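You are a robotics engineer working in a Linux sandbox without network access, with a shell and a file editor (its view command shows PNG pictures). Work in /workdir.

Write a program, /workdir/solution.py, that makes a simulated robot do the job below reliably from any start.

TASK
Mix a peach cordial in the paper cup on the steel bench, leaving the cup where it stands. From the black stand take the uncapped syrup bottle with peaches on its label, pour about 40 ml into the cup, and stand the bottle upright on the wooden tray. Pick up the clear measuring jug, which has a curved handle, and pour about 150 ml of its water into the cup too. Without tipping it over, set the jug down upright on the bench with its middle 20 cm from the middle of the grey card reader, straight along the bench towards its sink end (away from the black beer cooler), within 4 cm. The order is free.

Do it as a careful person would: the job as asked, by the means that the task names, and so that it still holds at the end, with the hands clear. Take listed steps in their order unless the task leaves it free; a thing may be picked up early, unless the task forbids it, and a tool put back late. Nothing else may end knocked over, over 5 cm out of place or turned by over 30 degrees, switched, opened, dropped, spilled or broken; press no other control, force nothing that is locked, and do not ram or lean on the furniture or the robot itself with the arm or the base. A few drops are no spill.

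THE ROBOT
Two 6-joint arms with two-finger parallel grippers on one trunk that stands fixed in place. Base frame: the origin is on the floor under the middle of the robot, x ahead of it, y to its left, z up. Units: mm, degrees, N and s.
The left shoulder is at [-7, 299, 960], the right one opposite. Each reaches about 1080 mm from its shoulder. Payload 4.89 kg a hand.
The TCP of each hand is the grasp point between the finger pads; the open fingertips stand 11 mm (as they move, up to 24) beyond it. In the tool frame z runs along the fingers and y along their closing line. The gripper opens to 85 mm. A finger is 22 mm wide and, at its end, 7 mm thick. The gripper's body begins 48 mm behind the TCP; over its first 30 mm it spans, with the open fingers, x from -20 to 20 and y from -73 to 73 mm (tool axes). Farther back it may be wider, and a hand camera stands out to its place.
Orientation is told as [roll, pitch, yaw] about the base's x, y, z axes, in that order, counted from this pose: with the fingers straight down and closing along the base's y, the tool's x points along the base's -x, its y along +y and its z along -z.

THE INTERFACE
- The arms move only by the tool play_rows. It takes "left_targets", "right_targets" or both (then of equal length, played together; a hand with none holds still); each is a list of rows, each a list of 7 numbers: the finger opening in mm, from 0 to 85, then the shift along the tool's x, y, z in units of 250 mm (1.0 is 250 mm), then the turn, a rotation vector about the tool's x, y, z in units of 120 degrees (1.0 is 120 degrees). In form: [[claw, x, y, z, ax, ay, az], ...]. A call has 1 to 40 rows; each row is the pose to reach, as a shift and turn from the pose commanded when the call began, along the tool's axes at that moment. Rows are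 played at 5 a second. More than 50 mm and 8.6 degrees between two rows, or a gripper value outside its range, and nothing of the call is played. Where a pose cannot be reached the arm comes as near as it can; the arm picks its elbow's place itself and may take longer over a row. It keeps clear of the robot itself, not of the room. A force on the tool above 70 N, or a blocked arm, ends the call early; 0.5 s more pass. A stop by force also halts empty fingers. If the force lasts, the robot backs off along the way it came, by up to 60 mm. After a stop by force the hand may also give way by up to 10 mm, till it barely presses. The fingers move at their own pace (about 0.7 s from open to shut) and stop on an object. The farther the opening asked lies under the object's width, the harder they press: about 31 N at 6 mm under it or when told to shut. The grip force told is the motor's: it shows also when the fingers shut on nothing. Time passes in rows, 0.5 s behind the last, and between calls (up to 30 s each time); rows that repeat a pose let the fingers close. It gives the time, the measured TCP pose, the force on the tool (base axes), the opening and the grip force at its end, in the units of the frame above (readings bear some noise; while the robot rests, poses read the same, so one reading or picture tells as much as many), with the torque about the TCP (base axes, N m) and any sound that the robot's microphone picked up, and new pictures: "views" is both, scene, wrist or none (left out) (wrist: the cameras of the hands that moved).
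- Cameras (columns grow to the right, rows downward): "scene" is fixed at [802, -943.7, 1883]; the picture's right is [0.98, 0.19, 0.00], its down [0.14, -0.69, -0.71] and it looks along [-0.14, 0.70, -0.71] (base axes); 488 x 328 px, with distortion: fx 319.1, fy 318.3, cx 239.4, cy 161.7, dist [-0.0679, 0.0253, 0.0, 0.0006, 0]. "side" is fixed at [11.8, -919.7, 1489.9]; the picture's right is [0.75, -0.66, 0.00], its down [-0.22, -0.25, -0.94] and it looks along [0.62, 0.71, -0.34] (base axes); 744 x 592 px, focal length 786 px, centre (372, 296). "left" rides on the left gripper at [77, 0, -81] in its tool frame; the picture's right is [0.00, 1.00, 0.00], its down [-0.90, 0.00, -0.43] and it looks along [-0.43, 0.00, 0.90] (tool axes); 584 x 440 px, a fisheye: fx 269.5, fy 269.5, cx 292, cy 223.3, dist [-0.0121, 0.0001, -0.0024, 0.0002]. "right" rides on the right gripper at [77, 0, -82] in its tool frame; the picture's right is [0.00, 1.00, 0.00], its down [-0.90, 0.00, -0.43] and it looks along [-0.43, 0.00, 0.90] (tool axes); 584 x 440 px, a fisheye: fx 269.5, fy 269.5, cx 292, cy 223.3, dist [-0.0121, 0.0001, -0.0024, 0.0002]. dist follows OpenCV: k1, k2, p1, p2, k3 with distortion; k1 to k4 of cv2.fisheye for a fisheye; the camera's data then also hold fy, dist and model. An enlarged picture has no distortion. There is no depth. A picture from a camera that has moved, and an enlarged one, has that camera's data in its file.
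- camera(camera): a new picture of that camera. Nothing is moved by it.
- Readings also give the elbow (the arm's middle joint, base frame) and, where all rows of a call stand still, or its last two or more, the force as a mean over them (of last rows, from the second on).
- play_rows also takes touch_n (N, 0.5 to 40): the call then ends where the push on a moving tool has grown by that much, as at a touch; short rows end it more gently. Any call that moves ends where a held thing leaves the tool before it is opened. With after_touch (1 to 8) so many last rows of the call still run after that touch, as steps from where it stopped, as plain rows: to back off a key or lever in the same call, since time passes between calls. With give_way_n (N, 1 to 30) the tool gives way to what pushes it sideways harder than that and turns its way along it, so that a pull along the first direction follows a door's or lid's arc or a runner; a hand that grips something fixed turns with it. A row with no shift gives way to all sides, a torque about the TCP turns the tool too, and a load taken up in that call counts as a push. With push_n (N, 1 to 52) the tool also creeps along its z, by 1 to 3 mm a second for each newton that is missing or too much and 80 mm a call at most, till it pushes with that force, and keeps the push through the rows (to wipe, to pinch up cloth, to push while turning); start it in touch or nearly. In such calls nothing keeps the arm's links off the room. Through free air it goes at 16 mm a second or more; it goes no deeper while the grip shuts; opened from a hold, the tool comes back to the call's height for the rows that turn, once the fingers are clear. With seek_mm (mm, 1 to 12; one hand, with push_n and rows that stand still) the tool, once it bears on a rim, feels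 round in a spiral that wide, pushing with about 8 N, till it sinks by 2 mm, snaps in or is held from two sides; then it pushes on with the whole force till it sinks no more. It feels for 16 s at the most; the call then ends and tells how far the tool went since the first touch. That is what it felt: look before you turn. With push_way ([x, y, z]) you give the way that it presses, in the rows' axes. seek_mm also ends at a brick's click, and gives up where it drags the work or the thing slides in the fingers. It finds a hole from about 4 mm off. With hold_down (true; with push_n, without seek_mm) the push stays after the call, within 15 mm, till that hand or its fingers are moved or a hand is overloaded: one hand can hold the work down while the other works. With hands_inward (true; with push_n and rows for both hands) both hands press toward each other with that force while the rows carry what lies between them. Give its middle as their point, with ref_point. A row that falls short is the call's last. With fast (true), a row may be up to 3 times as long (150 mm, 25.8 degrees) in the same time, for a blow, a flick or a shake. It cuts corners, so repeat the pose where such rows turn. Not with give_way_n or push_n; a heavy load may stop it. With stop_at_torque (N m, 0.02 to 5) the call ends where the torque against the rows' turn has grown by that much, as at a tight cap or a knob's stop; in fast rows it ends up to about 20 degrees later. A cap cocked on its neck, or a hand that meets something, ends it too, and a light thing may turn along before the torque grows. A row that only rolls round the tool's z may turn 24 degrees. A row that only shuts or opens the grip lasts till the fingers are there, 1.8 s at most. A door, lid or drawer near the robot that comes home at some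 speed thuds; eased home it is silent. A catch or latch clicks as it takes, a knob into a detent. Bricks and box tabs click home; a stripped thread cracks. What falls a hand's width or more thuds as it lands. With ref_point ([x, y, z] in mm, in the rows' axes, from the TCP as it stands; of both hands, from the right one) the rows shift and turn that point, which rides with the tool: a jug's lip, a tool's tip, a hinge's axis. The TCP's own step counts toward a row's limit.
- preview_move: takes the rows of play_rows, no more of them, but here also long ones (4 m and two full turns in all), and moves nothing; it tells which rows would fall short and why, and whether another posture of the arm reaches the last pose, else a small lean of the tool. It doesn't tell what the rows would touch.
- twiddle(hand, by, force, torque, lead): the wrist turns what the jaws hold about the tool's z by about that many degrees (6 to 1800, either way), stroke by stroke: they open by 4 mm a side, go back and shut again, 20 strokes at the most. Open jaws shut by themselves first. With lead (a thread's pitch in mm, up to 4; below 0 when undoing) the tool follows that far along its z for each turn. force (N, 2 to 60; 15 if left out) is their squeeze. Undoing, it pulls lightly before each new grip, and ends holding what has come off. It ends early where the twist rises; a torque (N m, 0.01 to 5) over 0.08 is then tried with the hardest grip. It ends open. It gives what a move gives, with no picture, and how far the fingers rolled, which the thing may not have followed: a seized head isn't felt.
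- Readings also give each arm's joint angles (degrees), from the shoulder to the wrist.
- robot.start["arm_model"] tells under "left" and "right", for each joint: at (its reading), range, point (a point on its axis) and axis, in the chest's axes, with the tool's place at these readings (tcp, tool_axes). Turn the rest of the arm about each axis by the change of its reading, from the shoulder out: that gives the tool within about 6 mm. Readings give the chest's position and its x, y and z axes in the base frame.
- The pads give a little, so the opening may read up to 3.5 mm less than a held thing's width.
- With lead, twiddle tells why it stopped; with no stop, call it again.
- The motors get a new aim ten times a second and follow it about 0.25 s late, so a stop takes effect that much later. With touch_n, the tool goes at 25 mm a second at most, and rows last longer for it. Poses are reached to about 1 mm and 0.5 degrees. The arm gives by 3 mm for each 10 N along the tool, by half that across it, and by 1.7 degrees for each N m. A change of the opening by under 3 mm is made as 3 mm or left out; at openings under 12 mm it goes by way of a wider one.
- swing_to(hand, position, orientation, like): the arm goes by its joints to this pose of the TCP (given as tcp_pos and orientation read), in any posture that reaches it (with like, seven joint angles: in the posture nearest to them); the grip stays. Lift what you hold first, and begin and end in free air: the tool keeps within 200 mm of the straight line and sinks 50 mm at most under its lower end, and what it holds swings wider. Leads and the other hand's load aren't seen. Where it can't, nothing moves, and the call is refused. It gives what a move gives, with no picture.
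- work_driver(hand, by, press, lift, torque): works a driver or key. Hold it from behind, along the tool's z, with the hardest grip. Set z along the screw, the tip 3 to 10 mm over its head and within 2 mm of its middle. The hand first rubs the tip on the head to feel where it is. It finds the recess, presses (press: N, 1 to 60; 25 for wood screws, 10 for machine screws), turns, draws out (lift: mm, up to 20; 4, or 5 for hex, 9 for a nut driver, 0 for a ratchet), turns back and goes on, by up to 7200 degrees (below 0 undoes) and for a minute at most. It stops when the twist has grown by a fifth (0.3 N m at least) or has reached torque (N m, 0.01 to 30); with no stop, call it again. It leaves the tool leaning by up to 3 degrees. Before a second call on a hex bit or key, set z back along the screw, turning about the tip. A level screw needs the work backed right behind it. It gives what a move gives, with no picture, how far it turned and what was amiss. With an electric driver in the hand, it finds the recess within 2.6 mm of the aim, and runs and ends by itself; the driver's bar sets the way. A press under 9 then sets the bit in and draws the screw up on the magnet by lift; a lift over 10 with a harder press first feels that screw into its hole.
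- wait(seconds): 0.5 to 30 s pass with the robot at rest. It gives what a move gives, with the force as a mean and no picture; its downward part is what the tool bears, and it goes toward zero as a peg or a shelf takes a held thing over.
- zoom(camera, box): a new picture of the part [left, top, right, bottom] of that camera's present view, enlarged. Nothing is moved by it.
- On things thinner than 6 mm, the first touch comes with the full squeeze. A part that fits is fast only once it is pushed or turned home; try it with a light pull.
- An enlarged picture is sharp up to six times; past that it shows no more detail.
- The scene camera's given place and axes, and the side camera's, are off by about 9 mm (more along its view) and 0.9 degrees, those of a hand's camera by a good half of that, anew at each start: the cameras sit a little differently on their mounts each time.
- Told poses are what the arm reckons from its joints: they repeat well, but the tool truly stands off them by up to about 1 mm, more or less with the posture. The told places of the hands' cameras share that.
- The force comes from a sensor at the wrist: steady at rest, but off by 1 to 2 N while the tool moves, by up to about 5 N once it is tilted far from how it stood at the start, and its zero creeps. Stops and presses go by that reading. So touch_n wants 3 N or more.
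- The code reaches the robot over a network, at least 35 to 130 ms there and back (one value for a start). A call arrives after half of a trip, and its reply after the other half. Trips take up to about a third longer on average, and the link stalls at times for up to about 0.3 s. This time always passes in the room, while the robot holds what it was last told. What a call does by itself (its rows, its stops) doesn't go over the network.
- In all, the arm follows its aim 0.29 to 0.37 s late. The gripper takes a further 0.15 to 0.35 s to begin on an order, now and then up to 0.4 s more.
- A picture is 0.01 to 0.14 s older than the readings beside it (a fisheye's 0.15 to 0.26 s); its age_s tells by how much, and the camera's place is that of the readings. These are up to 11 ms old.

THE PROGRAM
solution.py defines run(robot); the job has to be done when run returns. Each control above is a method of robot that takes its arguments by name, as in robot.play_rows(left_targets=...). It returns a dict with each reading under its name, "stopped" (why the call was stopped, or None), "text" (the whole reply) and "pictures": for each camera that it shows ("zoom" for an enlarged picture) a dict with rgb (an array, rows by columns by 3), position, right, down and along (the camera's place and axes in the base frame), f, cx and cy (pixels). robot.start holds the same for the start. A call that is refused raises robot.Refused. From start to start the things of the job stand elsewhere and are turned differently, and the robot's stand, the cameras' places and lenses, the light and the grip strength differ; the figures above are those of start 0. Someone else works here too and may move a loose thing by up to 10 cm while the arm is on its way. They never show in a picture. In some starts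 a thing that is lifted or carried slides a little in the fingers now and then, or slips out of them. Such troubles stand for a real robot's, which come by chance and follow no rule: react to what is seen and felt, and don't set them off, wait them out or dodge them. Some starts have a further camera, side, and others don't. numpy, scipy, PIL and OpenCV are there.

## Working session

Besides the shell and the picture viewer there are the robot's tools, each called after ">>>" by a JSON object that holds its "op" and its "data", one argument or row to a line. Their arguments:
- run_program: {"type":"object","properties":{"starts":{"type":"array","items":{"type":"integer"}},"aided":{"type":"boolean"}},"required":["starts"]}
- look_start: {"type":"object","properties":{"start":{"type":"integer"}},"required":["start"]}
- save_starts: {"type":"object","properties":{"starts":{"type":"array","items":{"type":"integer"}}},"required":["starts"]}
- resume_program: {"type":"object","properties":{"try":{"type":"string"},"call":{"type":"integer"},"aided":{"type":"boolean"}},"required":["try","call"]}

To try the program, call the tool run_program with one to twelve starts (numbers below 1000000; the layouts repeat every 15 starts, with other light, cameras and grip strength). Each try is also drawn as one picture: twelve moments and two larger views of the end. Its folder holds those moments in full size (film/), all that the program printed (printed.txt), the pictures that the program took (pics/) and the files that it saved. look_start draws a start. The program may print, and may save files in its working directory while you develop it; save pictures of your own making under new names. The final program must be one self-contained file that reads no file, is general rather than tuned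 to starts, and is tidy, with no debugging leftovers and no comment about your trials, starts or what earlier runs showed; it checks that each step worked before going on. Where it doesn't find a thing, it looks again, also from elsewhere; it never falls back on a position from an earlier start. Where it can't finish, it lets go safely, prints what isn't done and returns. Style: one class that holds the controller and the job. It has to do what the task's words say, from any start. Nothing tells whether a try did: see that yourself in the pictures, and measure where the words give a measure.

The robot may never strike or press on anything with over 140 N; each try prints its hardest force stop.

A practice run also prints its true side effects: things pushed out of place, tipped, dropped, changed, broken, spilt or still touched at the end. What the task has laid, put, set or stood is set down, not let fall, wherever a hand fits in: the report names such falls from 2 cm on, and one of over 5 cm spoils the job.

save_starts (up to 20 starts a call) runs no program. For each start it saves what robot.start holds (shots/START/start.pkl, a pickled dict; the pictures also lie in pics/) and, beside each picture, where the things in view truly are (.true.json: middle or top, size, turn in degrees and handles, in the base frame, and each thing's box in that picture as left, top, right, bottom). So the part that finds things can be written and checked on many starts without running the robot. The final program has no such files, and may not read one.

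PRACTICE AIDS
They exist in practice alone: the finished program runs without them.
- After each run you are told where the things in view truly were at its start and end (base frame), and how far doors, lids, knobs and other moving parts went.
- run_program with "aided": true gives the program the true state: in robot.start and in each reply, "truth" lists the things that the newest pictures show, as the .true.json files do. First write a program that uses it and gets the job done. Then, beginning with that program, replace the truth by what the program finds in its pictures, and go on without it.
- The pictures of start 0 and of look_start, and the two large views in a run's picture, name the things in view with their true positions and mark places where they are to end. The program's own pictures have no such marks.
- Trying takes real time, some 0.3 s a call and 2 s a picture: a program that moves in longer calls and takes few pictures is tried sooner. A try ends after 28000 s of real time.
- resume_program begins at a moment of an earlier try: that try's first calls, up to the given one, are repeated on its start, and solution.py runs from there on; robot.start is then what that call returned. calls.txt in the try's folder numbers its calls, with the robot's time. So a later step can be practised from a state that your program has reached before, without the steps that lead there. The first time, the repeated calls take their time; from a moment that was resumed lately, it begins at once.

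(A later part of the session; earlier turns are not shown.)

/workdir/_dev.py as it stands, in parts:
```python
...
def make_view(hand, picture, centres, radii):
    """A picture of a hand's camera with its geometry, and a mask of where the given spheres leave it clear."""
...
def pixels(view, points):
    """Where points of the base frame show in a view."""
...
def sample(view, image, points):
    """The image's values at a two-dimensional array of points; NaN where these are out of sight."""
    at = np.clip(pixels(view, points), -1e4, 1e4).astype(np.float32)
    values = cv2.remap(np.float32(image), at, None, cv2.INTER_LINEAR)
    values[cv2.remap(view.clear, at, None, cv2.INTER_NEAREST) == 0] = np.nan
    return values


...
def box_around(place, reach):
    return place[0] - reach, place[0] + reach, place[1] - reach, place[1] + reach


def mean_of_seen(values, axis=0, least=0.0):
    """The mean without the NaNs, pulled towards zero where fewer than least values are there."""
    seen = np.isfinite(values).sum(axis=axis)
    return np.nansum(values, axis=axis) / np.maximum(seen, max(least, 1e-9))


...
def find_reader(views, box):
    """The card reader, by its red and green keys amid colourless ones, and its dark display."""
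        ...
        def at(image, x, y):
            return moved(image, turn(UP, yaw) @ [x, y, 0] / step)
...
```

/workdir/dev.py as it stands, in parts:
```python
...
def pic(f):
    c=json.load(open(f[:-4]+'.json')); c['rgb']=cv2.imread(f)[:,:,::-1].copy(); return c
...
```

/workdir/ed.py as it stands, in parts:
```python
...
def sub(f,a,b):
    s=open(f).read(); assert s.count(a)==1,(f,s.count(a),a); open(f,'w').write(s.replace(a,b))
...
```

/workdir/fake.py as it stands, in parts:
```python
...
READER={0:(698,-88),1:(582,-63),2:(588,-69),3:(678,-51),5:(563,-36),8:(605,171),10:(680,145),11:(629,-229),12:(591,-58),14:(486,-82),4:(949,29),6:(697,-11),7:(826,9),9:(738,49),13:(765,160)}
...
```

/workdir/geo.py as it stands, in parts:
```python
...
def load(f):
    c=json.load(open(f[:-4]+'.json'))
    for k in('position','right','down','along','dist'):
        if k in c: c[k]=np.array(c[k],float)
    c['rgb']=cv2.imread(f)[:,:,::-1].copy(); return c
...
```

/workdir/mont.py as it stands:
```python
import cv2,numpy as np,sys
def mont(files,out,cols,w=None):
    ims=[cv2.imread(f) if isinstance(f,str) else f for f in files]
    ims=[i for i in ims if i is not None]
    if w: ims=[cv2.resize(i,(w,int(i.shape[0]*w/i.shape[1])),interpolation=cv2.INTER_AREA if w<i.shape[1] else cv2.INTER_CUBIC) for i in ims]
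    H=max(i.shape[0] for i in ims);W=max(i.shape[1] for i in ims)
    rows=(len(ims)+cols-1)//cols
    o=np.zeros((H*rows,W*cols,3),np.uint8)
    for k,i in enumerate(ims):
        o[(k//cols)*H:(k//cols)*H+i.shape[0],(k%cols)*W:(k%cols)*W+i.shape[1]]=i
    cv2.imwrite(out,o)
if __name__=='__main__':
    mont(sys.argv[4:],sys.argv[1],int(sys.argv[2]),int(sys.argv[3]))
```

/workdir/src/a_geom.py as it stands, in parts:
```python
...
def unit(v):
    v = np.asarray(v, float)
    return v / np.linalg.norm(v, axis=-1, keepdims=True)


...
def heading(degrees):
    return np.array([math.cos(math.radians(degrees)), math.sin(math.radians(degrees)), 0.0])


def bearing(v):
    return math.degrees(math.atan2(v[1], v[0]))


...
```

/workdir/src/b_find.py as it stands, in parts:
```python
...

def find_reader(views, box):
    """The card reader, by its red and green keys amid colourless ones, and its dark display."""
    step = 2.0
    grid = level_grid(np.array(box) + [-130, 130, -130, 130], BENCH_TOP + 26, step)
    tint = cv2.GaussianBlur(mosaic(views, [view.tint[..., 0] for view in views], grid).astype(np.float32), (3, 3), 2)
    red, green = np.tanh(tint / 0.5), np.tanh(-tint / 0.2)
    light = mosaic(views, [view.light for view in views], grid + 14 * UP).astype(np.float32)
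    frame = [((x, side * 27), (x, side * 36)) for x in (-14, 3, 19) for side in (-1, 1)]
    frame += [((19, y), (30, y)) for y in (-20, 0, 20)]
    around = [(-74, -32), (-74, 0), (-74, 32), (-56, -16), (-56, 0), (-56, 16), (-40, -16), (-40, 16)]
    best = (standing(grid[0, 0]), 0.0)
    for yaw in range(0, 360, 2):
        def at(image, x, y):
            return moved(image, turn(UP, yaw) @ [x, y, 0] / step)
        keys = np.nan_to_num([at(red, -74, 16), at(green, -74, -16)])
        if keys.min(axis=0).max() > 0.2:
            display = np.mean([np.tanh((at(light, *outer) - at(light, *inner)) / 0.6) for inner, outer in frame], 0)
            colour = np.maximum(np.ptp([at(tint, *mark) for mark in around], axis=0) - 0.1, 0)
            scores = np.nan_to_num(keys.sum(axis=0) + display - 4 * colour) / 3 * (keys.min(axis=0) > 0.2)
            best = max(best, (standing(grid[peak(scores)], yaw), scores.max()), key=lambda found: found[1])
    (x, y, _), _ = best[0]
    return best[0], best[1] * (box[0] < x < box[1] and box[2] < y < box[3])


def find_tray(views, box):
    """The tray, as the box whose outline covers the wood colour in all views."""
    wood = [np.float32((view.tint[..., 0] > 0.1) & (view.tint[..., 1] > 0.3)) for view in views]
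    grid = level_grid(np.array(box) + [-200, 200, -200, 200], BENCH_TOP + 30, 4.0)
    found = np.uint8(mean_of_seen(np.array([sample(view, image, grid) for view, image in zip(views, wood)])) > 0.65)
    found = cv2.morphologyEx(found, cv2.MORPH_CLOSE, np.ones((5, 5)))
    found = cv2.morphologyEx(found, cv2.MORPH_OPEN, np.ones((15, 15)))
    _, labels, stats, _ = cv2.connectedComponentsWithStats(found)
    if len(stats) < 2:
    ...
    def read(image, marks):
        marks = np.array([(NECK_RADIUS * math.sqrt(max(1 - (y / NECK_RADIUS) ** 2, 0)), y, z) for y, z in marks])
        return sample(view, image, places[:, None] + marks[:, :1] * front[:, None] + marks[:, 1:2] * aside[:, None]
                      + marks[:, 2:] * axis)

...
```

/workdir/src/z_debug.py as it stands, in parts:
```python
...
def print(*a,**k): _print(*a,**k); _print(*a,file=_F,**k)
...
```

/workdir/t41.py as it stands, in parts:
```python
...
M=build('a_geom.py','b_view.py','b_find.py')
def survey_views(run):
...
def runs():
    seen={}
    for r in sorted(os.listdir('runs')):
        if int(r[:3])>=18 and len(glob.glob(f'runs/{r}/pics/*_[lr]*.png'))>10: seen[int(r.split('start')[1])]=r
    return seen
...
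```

View /tmp/m.png

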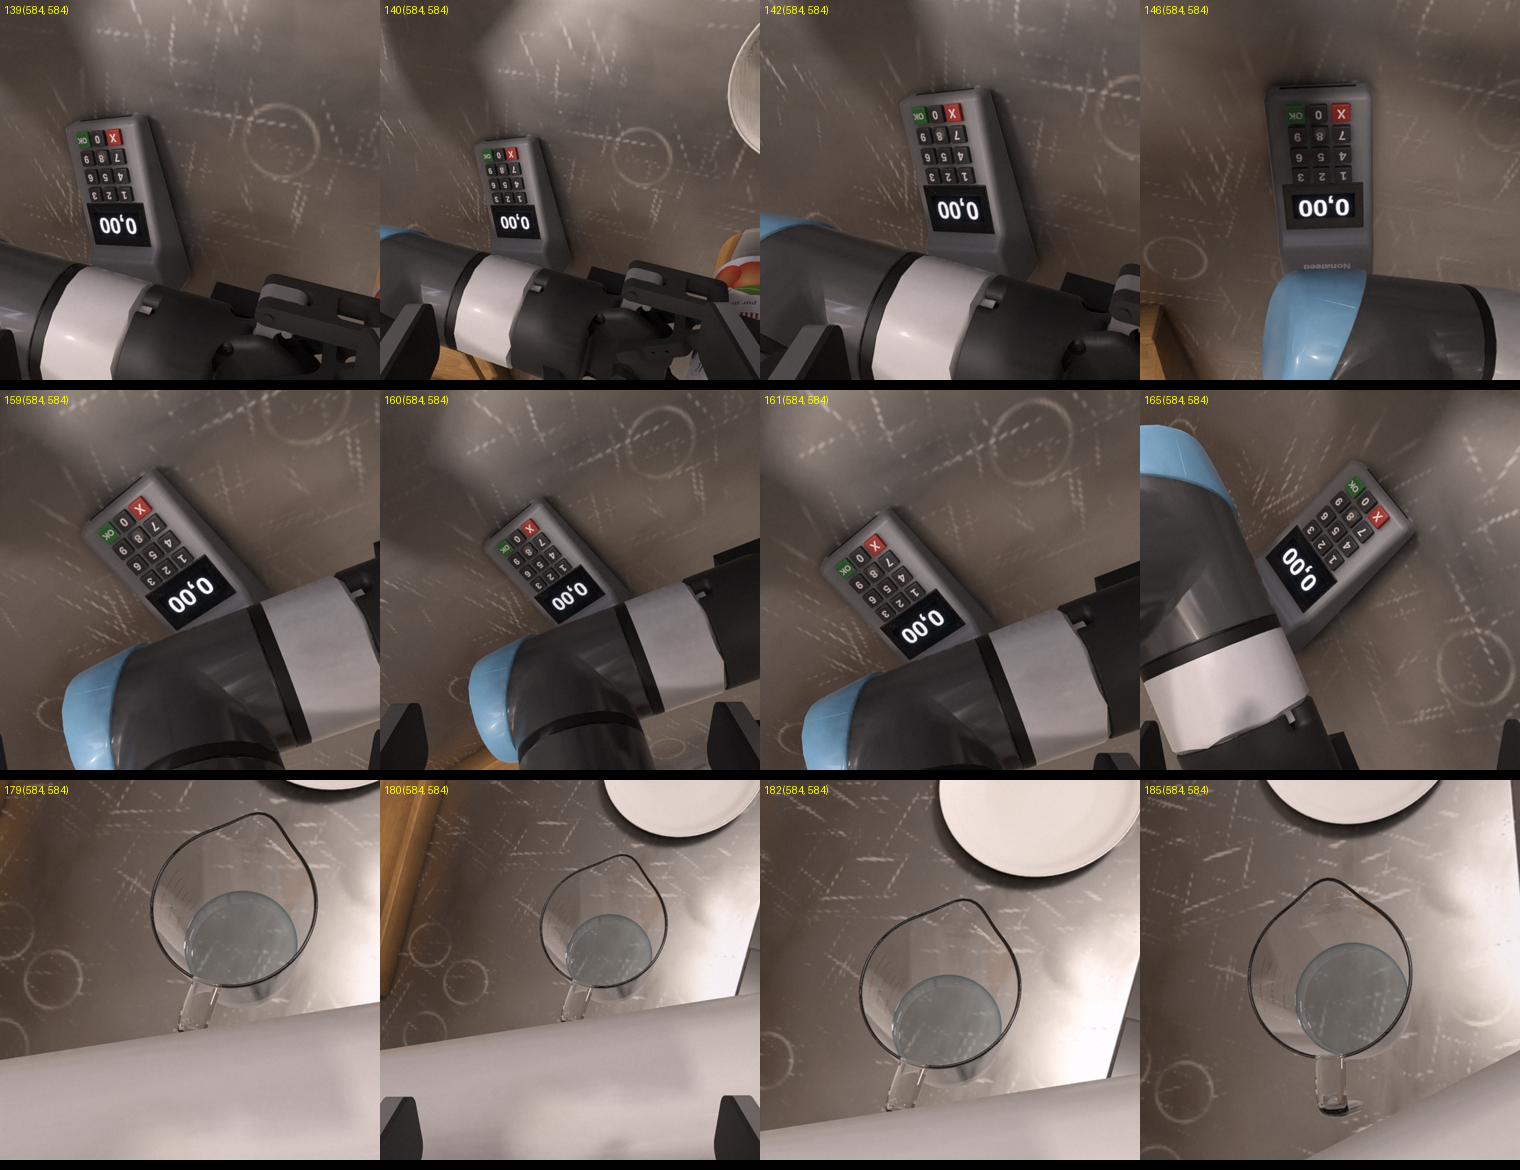

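```bash
cd /workdir && ls *.py; grep -l "find_reader" *.py; for f in $(grep -l "find_reader" t*.py | tail -2); do echo "== $f"; cat $f; done; cat ed.py mk.sh
```

```text
_dev.py
dev.py
ed.py
fake.py
geo.py
kin.py
lib0.py
mont.py
pics.py
solution.py
t1.py
t10.py
t11.py
t12.py
t13.py
t14.py
t15.py
t16.py
t17.py
t18.py
t18b.py
t19.py
t2.py
t20.py
t21.py
t22.py
t23.py
t24.py
t25.py
t26.py
t27.py
t28.py
t29.py
t3.py
t30.py
t30b.py
t31.py
t32.py
t33.py
t34.py
t35.py
t36.py
t37.py
t38.py
t39.py
t4.py
t40.py
t41.py
t42.py
t43.py
t44.py
t45.py
t46.py
t47.py
t48.py
t5.py
t6.py
t7.py
t8.py
t9.py
truth.py
_dev.py
solution.py
t2.py
t32.py
t44.py
t46.py
t47.py
t48.py
== t47.py
from t41 import *
from mont import mont
Z={z[1]:z for z in pickle.load(open('v/zooms.pkl','rb'))}
L=sorted([l.split() for l in open('/tmp/c.txt') if l[0]=='F'],key=lambda l:-float(l[2]))[:7]+[[l.split() for l in open('/tmp/c.txt') if l[:3]=='T 1'][0]]
ims=[]
for l in L:
    r,f,at,true,eye,_,cast=Z[l[3]]
    v=M.make_view('left',pic(f),np.zeros((1,3)),np.zeros(1)); v.tint=v.tint-np.float32(cast)
    pose,sc=M.find_reader([v],M.box_around(at,140)); im=cv2.imread(f)
    for x,y,c in((-74,16,(0,0,255)),(-74,-16,(0,255,0)),(0,0,(255,0,0))):
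        cv2.circle(im,tuple(int(a) for a in M.pixels(v,pose[0]+pose[1]@[x,y,26])),9,c,2)
    cv2.putText(im,f'{sc:.2f} {pose[0][:2].round()}',(5,25),0,0.8,(0,255,255),2); ims.append(im)
mont(ims,'v/a.png',4,330)
== t48.py
from t41 import *
from fake import READER
for s,r in sorted(runs().items())[int(sys.argv[1])::2]:
    got=survey_views(r)
    if not got: continue
    V,C=got; T=truth(s%15); b=T['steel work bench']['top']; x,y=b[0]-360,b[1]+750; true=np.array(READER[s%15])
    p,sc=M.find_reader(V,(x+30,x+660,y-950,y-30)); o=f'{s} survey {sc:.2f} {np.linalg.norm(p[0][:2]-true):.0f} close'
    for f in sorted(glob.glob(f'runs/{r}/pics/*_zoom.png'))[-3:]:
        v=M.make_view('left',pic(f),np.zeros((1,3)),np.zeros(1)); v.tint=v.tint-np.float32(C['right'])
        eye,ax=v.pose; ray=ax@M.own_rays(v,v.size/2); at=eye+(926-eye[2])/ray[2]*ray
        if np.linalg.norm(at[:2]-true)<25:
            p,sc=M.find_reader([v],M.box_around(true,25)); o+=f' {sc:.2f}'
    print(o,flush=True)
A='src/a_geom.py'; V='src/b_view.py'; F='src/b_find.py'; C='src/c_motion.py'; L='src/d_look.py'; J='src/e_job.py'; Z='src/z_debug.py'
def sub(f,a,b):
    s=open(f).read(); assert s.count(a)==1,(f,s.count(a),a); open(f,'w').write(s.replace(a,b))
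def swap(f,first,nxt,new):
    s=open(f).read(); i=s.index(first); j=s.index(nxt,i+len(first)) if nxt else len(s); open(f,'w').write(s[:i]+new+s[j:])
cd /workdir; cat src/a_geom.py src/b_view.py src/b_find.py src/c_motion.py src/d_look.py src/e_job.py $(for x in "$@"; do echo src/$x.py; done) > solution.py; python -m py_compile solution.py && wc -l solution.py
```

```bash
cd /workdir && cat t41.py; cat > t49.py <<'E'
from t41 import *
from fake import READER
import importlib
# collect close views of the reader, then mask part of them with random half planes / discs
rng=np.random.default_rng(0)
items=[]
for s,r in sorted(runs().items()):
    true=np.array(READER[s%15]); n=0
    for f in sorted(glob.glob(f'runs/{r}/pics/*_zoom.png'))[-4:]:
        import json; d=json.load(open(f[:-4]+'.json')); eye=np.array(d['position']); ax=np.column_stack([d['right'],d['down'],d['along']])
        ray=ax@np.array([(292-d['cx'])/d['f'],(292-d['cy'])/d['f'],1]); at=eye+(926-eye[2])/ray[2]*ray
        if np.linalg.norm(at[:2]-true)<20 and n<1: items.append((s,r,f,true)); n+=1
print(len(items))
out=[]
for s,r,f,true in items:
    got=survey_views(r)
    if not got: continue
    out.append((s,f,true,got[1]['right']))
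pickle.dump(out,open('v/readers.pkl','wb'))
print(len(out))
E
sh mk.sh; time python t49.py
```

```text
from dev import *
from truth import *
M=build('a_geom.py','b_view.py','b_find.py')
def survey_views(run):
    fs=sorted(f for f in glob.glob(f'runs/{run}/pics/*_[lr]*.png') if '/000_' not in f)[:8]
    V=[view(M,f) for f in fs]
    if [v.hand for v in V]!=['left']*4+['right']*4: return None
    f=f'v/cal_{run}.pkl'
    if not os.path.exists(f): pickle.dump(M.mount_errors(V),open(f,'wb'))
    E=pickle.load(open(f,'rb'))
    C={h:np.median(np.vstack([v.tint[v.clear>0] for v in V if v.hand==h]),0) for h in E}
    for v in V: M.correct_view(v,E[v.hand],C[v.hand])
    return V,C
def runs():
    seen={}
    for r in sorted(os.listdir('runs')):
        if int(r[:3])>=18 and len(glob.glob(f'runs/{r}/pics/*_[lr]*.png'))>10: seen[int(r.split('start')[1])]=r
    return seen
if __name__=='__main__':
  for s,r in sorted(runs().items()):
    got=survey_views(r)
    if not got: continue
    V,C=got; T=truth(s%15); b=T['steel work bench']['top']; x,y=b[0]-360,b[1]+750
    pose,sc=M.find_peaches(V[:4],(x+200,x+700,y-60,y+260))
    print(s,r,f'{sc:.2f}',(pose[0]-T['peach syrup bottle']['centre'])[:2],C['left'].round(2)*100,flush=True)
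1874 solution.py
64
64
real	0m26.324s
user	0m28.736s
sys	0m1.481s
```

```bash
cd /workdir && cat > t50.py <<'E'
from t41 import *
import inspect, textwrap
src=open('src/b_find.py').read(); old=src[src.index('def find_reader'):src.index('def find_tray')]
new=old.replace("display = np.mean([np.tanh((at(light, *outer) - at(light, *inner)) / 0.6) for inner, outer in frame], 0)",
 "display = mean_of_seen(np.tanh([(at(light, *outer) - at(light, *inner)) / 0.6 for inner, outer in frame]), 0, 7)")
assert new!=old
F=[]
for s in (old,new):
    g=dict(vars(M)); exec(s,g); F.append(g['find_reader'])
rng=np.random.default_rng(int(sys.argv[1]))
for s,f,true,cast in pickle.load(open('v/readers.pkl','rb'))[int(sys.argv[1])::2]:
    v=M.make_view('left',pic(f),np.zeros((1,3)),np.zeros(1)); v.tint=v.tint-np.float32(cast)
    base=F[0]([v],M.box_around(true,25)); o=f'{s} {base[1]:.2f} |'
    clear=v.clear.copy()
    for k in range(2):
        yaw=M.bearing(base[0][1][:,0])+rng.uniform(-70,70); p=base[0][0]+40*M.UP+rng.uniform(0,40)*M.heading(yaw)
        a=M.pixels(v,p); n=M.unit(M.pixels(v,p+M.heading(yaw))-a)
        X=np.stack(np.meshgrid(np.arange(v.size[0]),np.arange(v.size[1])),-1)
        v.clear=np.uint8(clear*(((X-a)@n)<0))
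        for fn in F:
            r=fn([v],M.box_around(true,45)); o+=f' {r[1]:.2f}/{np.linalg.norm(r[0][0]-base[0][0]):2.0f}'
        o+=' |'
    print(o,flush=True)
E
(python t50.py 0 > /tmp/a.txt & python t50.py 1 > /tmp/b.txt; wait); cat /tmp/a.txt /tmp/b.txt
```

```text
2 0.94 | 0.39/38 0.82/ 8 | 0.51/39 0.77/ 8 |
7 0.90 | 0.78/20 0.91/ 0 | 0.86/ 6 0.90/ 0 |
9 0.85 | 0.85/ 0 0.85/ 0 | 0.00/45 0.68/ 4 |
15 0.94 | 0.00/40 0.79/ 2 | 0.00/42 0.76/ 2 |
17 0.92 | 0.69/20 0.84/ 0 | 0.48/36 0.83/ 0 |
19 0.90 | 0.62/35 0.77/ 4 | 0.68/19 0.90/ 4 |
21 0.91 | 0.37/39 0.82/ 6 | 0.89/ 6 0.91/ 0 |
23 0.86 | 0.68/21 0.84/ 4 | 0.00/123 0.75/ 4 |
25 0.92 | 0.68/20 0.88/ 0 | 0.00/101 0.79/ 6 |
27 0.92 | 0.92/ 0 0.92/ 0 | 0.64/25 0.83/ 0 |
29 0.90 | 0.00/111 0.81/ 4 | 0.00/111 0.82/ 2 |
31 0.90 | 0.89/ 4 0.90/ 0 | 0.66/21 0.88/ 6 |
33 0.73 | 0.58/26 0.71/ 2 | 0.43/41 0.70/ 4 |
35 0.87 | 0.00/123 0.71/ 2 | 0.00/123 0.69/ 2 |
100 0.88 | 0.86/ 7 0.88/ 0 | 0.00/99 0.74/ 8 |
102 0.88 | 0.00/84 0.77/ 6 | 0.66/20 0.82/ 6 |
104 0.90 | 0.61/19 0.89/ 2 | 0.87/ 4 0.90/ 0 |
106 0.92 | 0.00/60 0.78/ 4 | 0.92/ 2 0.92/ 0 |
108 0.93 | 0.93/ 0 0.93/ 0 | 0.00/130 0.89/ 6 |
110 0.90 | 0.90/ 0 0.90/ 0 | 0.66/22 0.81/ 0 |
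112 0.92 | 0.61/32 0.83/ 0 | 0.90/ 6 0.92/ 0 |
114 0.93 | 0.77/ 7 0.92/ 2 | 0.93/ 0 0.93/ 0 |
116 0.92 | 0.69/23 0.91/ 4 | 0.78/ 3 0.92/ 0 |
119 0.86 | 0.64/16 0.86/ 0 | 0.85/ 4 0.86/ 0 |
121 0.93 | 0.89/ 4 0.93/ 0 | 0.75/20 0.91/ 0 |
124 0.90 | 0.00/249 0.79/ 7 | 0.88/ 6 0.90/ 0 |
126 0.93 | 0.67/27 0.90/ 6 | 0.93/ 0 0.93/ 0 |
128 0.94 | 0.75/25 0.92/ 3 | 0.00/129 0.77/ 2 |
130 0.94 | 0.00/141 0.77/ 8 | 0.62/27 0.89/ 8 |
132 0.88 | 0.44/36 0.75/ 0 | 0.38/39 0.74/ 4 |
134 0.86 | 0.00/66 0.76/ 3 | 0.66/22 0.77/ 0 |
136 0.94 | 0.55/37 0.82/ 9 | 0.61/32 0.80/ 0 |
6 0.91 | 0.91/ 0 0.91/ 0 | 0.90/ 6 0.92/ 0 |
8 0.92 | 0.00/91 0.85/ 6 | 0.67/27 0.82/ 6 |
13 0.90 | 0.00/105 0.75/ 9 | 0.75/24 0.86/ 0 |
16 0.94 | 0.89/ 6 0.94/ 2 | 0.61/33 0.85/ 2 |
18 0.93 | 0.64/27 0.84/ 2 | 0.54/34 0.80/ 2 |
20 0.86 | 0.44/37 0.73/ 6 | 0.86/ 0 0.86/ 0 |
22 0.89 | 0.69/21 0.83/ 0 | 0.00/136 0.76/ 0 |
24 0.94 | 0.74/20 0.94/ 0 | 0.00/100 0.77/ 0 |
26 0.92 | 0.82/ 6 0.93/ 0 | 0.90/ 2 0.92/ 0 |
28 0.89 | 0.65/21 0.80/ 0 | 0.00/106 0.72/ 2 |
30 0.89 | 0.84/ 2 0.89/ 2 | 0.00/134 0.75/ 2 |
32 0.92 | 0.60/32 0.84/ 4 | 0.91/ 4 0.91/ 4 |
34 0.92 | 0.76/25 0.92/ 0 | 0.76/19 0.92/ 0 |
38 0.93 | 0.72/23 0.93/ 2 | 0.00/112 0.80/ 3 |
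101 0.93 | 0.79/20 0.91/ 0 | 0.68/24 0.84/ 0 |
103 0.93 | 0.00/107 0.77/ 6 | 0.76/ 8 0.93/ 2 |
105 0.94 | 0.58/35 0.80/ 0 | 0.73/24 0.89/ 0 |
107 0.89 | 0.87/ 6 0.89/ 2 | 0.64/27 0.83/ 4 |
109 0.92 | 0.74/24 0.84/ 0 | 0.00/99 0.75/ 4 |
111 0.93 | 0.93/ 8 0.93/ 0 | 0.75/19 0.93/ 0 |
113 0.94 | 0.00/132 0.85/ 6 | 0.00/133 0.80/ 6 |
115 0.87 | 0.00/39 0.77/ 4 | 0.53/35 0.77/ 4 |
118 0.88 | 0.00/105 0.77/ 0 | 0.00/43 0.73/ 3 |
120 0.86 | 0.00/77 0.69/ 0 | 0.53/35 0.78/ 0 |
123 0.92 | 0.71/18 0.85/ 4 | 0.70/28 0.92/ 2 |
125 0.92 | 0.47/36 0.86/ 6 | 0.77/19 0.87/ 6 |
127 0.92 | 0.60/35 0.83/ 4 | 0.00/102 0.80/ 6 |
129 0.93 | 0.51/31 0.77/ 4 | 0.27/48 0.75/ 0 |
131 0.91 | 0.79/ 9 0.91/ 0 | 0.00/47 0.77/ 6 |
133 0.91 | 0.56/35 0.84/ 6 | 0.56/38 0.86/ 8 |
135 0.91 | 0.89/ 3 0.90/ 2 | 0.45/36 0.77/ 6 |
137 0.90 | 0.00/89 0.81/ 0 | 0.00/89 0.77/ 2 |
```

```bash
cd /workdir && python - <<'E'
from ed import *
sub(F,"""            display = np.mean([np.tanh((at(light, *outer) - at(light, *inner)) / 0.6) for inner, outer in frame], 0)
""","""            steps = np.array([at(light, *outer) - at(light, *inner) for inner, outer in frame])
            display = mean_of_seen(np.tanh(steps / 0.6), least=7)
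""")
E
cat > t51.py <<'E'
from t41 import *
from mont import mont
ims=[]
def parts(v,true):
    pose,sc=M.find_reader([v],M.box_around(true,25))
    at=lambda im,x,y,z=26: float(M.sample(v,cv2.GaussianBlur(np.float32(im),(0,0),3),(pose[0]+pose[1]@[x,y,z])[None,None])[0,0])
    frame = [((x, side * 27), (x, side * 36)) for x in (-14, 3, 19) for side in (-1, 1)]+[((19, y), (30, y)) for y in (-20, 0, 20)]
    around = [(-74, -32), (-74, 0), (-74, 32), (-56, -16), (-56, 0), (-56, 16), (-40, -16), (-40, 16)]
    t=v.tint[...,0]
    return f"{sc:.2f} red {at(t,-74,16):.2f} green {at(t,-74,-16):.2f} around {np.mean([at(t,*a) for a in around]):.2f} ptp {np.ptp([at(t,*a) for a in around]):.2f} steps {np.round([at(v.light,*o,40)-at(v.light,*i,40) for i,o in frame],1)}"
for s,f,true,cast in pickle.load(open('v/readers.pkl','rb')):
    if s in (33,2,120,35,9):
        v=M.make_view('left',pic(f),np.zeros((1,3)),np.zeros(1)); v.tint=v.tint-np.float32(cast); print(s,f,cast.round(2),parts(v,true)); ims.append(cv2.imread(f))
V,C=survey_views('035_start33'); print(C)
import json
for f in sorted(glob.glob('runs/035_start33/pics/*_zoom.png')):
    d=json.load(open(f[:-4]+'.json')); eye=np.array(d['position']); ax=np.column_stack([d['right'],d['down'],d['along']]); true=np.array([678,-51])
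    ray=ax@np.array([(292-d['cx'])/d['f'],(292-d['cy'])/d['f'],1]); at=eye+(926-eye[2])/ray[2]*ray
    if np.linalg.norm(at[:2]-true)<30 and int(f.split('/')[-1][:3])>290:
        v=M.make_view('left',pic(f),np.zeros((1,3)),np.zeros(1)); v.tint=v.tint-np.float32(C['left']); print(f[-12:],parts(v,true)); ims.append(cv2.imread(f))
mont(ims,'v/a.png',5,300)
E
python t51.py
```

```text
2 runs/020_start2/pics/319_zoom.png [0.1 0.1] 0.94 red 0.76 green -0.47 around -0.04 ptp 0.03 steps [0.8 1.1 0.8 0.9 0.6 0.6 1.1 1.  1. ]
9 runs/020_start9/pics/349_zoom.png [0.1 0.1] 0.85 red 0.50 green -0.33 around -0.05 ptp 0.02 steps [0.7 1.  0.8 1.  0.6 0.9 0.7 0.9 1. ]
33 runs/035_start33/pics/537_zoom.png [0.1 0.1] 0.73 red 0.42 green -0.24 around -0.06 ptp 0.02 steps [ 1.3  0.9  1.2  0.2  1.   0.   0.9 -0.3 -0.1]
35 runs/034_start35/pics/392_zoom.png [0.1 0.1] 0.87 red 0.55 green -0.31 around -0.03 ptp 0.07 steps [0.8 0.4 0.9 1.1 1.1 0.8 1.1 1.  0.8]
120 runs/027_start120/pics/349_zoom.png [0.1 0.1] 0.86 red 0.46 green -0.33 around -0.04 ptp 0.02 steps [0.7 1.1 0.7 1.1 0.5 0.8 0.9 0.9 0.9]
{'left': array([0.1, 0.1], dtype=float32), 'right': array([0.1, 0.1], dtype=float32)}
338_zoom.png 0.86 red 0.53 green -0.27 around -0.02 ptp 0.06 steps [1.2 0.9 1.7 1.  1.5 0.4 0.8 1.  0.8]
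341_zoom.png 0.80 red 0.44 green -0.22 around -0.02 ptp 0.03 steps [1.2 0.8 1.8 1.1 1.5 0.6 0.8 1.  1. ]
355_zoom.png 0.75 red 0.47 green -0.30 around -0.03 ptp 0.03 steps [ 1.   1.   0.8  1.   1.1 -0.  -0.1  0.1  0.1]
443_zoom.png 0.89 red 0.53 green -0.42 around -0.04 ptp 0.02 steps [1.  1.  1.2 1.  1.1 1.1 1.4 1.3 1.4]
534_zoom.png 0.72 red 0.45 green -0.22 around -0.03 ptp 0.04 steps [ 1.1  0.9  1.   0.2  0.9  0.   1.   0.  -0.1]
535_zoom.png 0.70 red 0.38 green -0.20 around -0.03 ptp 0.05 steps [ 1.   0.9  0.8  0.2  0.8 -0.   0.9 -0.  -0.1]
537_zoom.png 0.72 red 0.45 green -0.21 around -0.03 ptp 0.02 steps [ 1.3  0.9  1.2  0.2  1.   0.   0.9 -0.3 -0.1]
541_zoom.png 0.85 red 0.51 green -0.27 around -0.04 ptp 0.02 steps [0.7 0.7 1.3 0.8 1.2 0.9 1.2 1.3 1.3]
576_zoom.png 0.88 red 0.60 green -0.31 around -0.01 ptp 0.02 steps [1.2 0.9 1.2 0.9 0.9 0.9 0.9 1.1 1.2]
```

View /workdir/v/a.png

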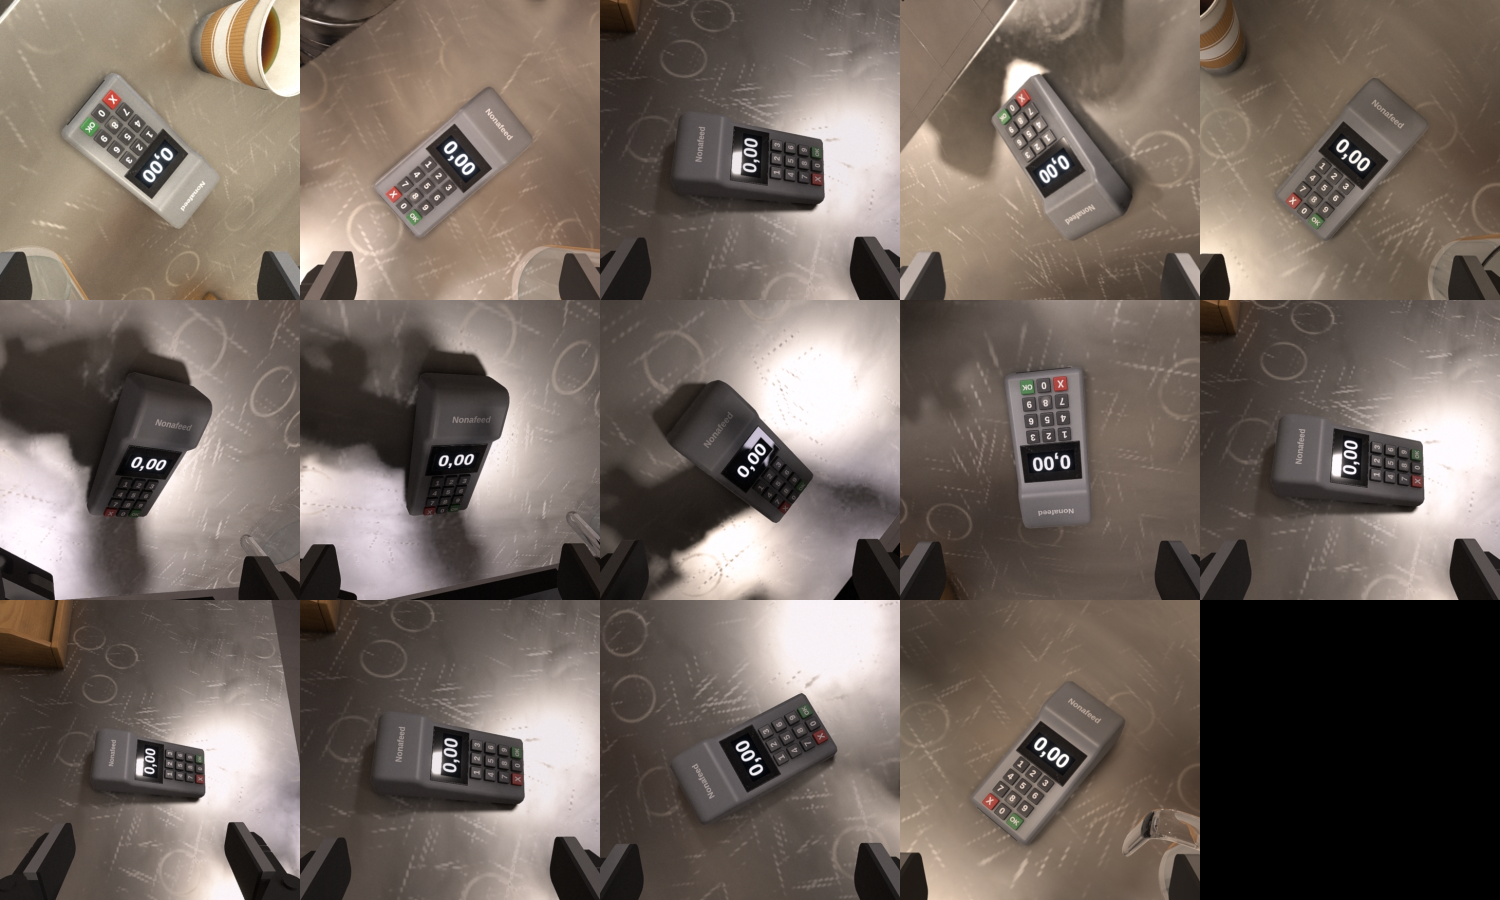

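```bash
cd /workdir && grep -nE "release|IN HAND|SLID|MOVED|touch|carried|picked" runs/035_start24/log.txt; cat runs/035_start24/printed.txt | tail -20
```

```text
8:[81] IN HAND bottle [ 4.  -0.1  0.5] tilt 0 told 0 z 0 w 31.6
9:[84] picked bottle left w 31.1 N 6.1
11:[139] carried 5.8/-0 6.0/-0 6.8/-0 6.2/-0 6.9/-0 6.8/-0 6.4/-0
12:[145] release left [502.2  19.7 901. ] 30.8
22:[198] IN HAND bottle [-4.3 -0.2 -0.2] tilt 0 told 0 z 0 w 73.1
23:[202] picked bottle right w 73.1 N 6.2
26:[220] touch [-1.9, -3.0, -1.0] z 31
27:[222] SLID bottle [-3.  0.]
28:[228] IN HAND bottle [-6.1 -0.2 -6.1] tilt 2 told 0 z 31 w 73.1
29:[228] touch [-2.1, -2.5, -0.1] z 31
30:[229] SLID bottle [-12.   0.]
31:[231] IN HAND bottle [-5.5 -0.6  2.4] tilt 2 told 0 z 31 w 73.1
32:[233] carried 3.0/-0 1.3/3 0.1/12 0.1/12
51:[368] IN HAND bottle [-8.7 -0.  -1.6] tilt 4 told 0 z 30 w 73.1
52:[376] SLID bottle [-16.5   0. ]
53:[378] IN HAND bottle [-9.3  0.4  3.6] tilt 3 told 0 z 30 w 73.1
54:[421] carried -0.2/12 1.1/12 4.2/16 5.8/16 4.9/16 4.3/16 3.9/16 3.4/16 5.2/16
55:[430] release right [ 937.9 -461.7  907.9] 73.1
56:[433] MOVED bottle [ 930. -466. 1069.] -> [ 937. -462. 1067.] yaw -113.0 -114.0 tilt 1 tcp dist [988, 8]
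66:[510] IN HAND jug [ 1.7  2.8 -2.6] tilt 3 told 0 z 30 w 10.1
67:[511] picked jug right w 10.1 N 5.2
70:[530] carried 6.8/-0 4.5/-0
71:[537] touch [-0.4, -2.8, -4.3] z 5
72:[539] release right [ 635.5 -250.6  905.3] 10.1
73:[541] MOVED jug [ 638.2 -251.5  974. ] -> [ 637.6 -249.3  972. ] yaw -58.0 -60.0 tilt 0 tcp dist [701, 95]
75:[577] IN HAND jug [ 1.9 -2.6 -9.2] tilt 3 told 0 z 29 w 10.1
76:[578] SLID jug [-6.  0.]
77:[579] IN HAND jug [ 1.9 -1.6 -2.7] tilt 3 told 0 z 30 w 10.1
78:[579] picked jug right w 10.1 N 4.9
84:[652] carried 4.8/6 4.4/6 3.8/6 4.0/6 4.2/6 3.5/6 1.2/6 0.2/6
86:[662] IN HAND jug [  1.8  -1.5 -10.2] tilt 48 told 46 z 92 w 10.1
87: 46.0:39(99)[666] SLID jug [-14.   0.]
88:[666] IN HAND jug [ 2.  -1.2 -2.3] tilt 57 told 54 z 109 w 9.5
95:[753] carried -0.8/14 0.4/14 1.4/14 1.5/14 3.3/14
96:[762] release right [ 733.2 -150.   905. ] 9.5
97:[764] MOVED jug [ 732.  -152.7  975. ] -> [ 731.1 -148.   972. ] yaw -57.0 -62.0 tilt 0 tcp dist [688, 99]
add syrup: the bottle isn't where it was
stand bottle on tray: the tray has been moved
[433] MOVED bottle [ 930. -466. 1069.] -> [ 937. -462. 1067.] yaw -113.0 -114.0 tilt 1 tcp dist [988, 8]
add water: there is no room to take the jug
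Done: 39 ml of syrup and 145 ml of water.
```

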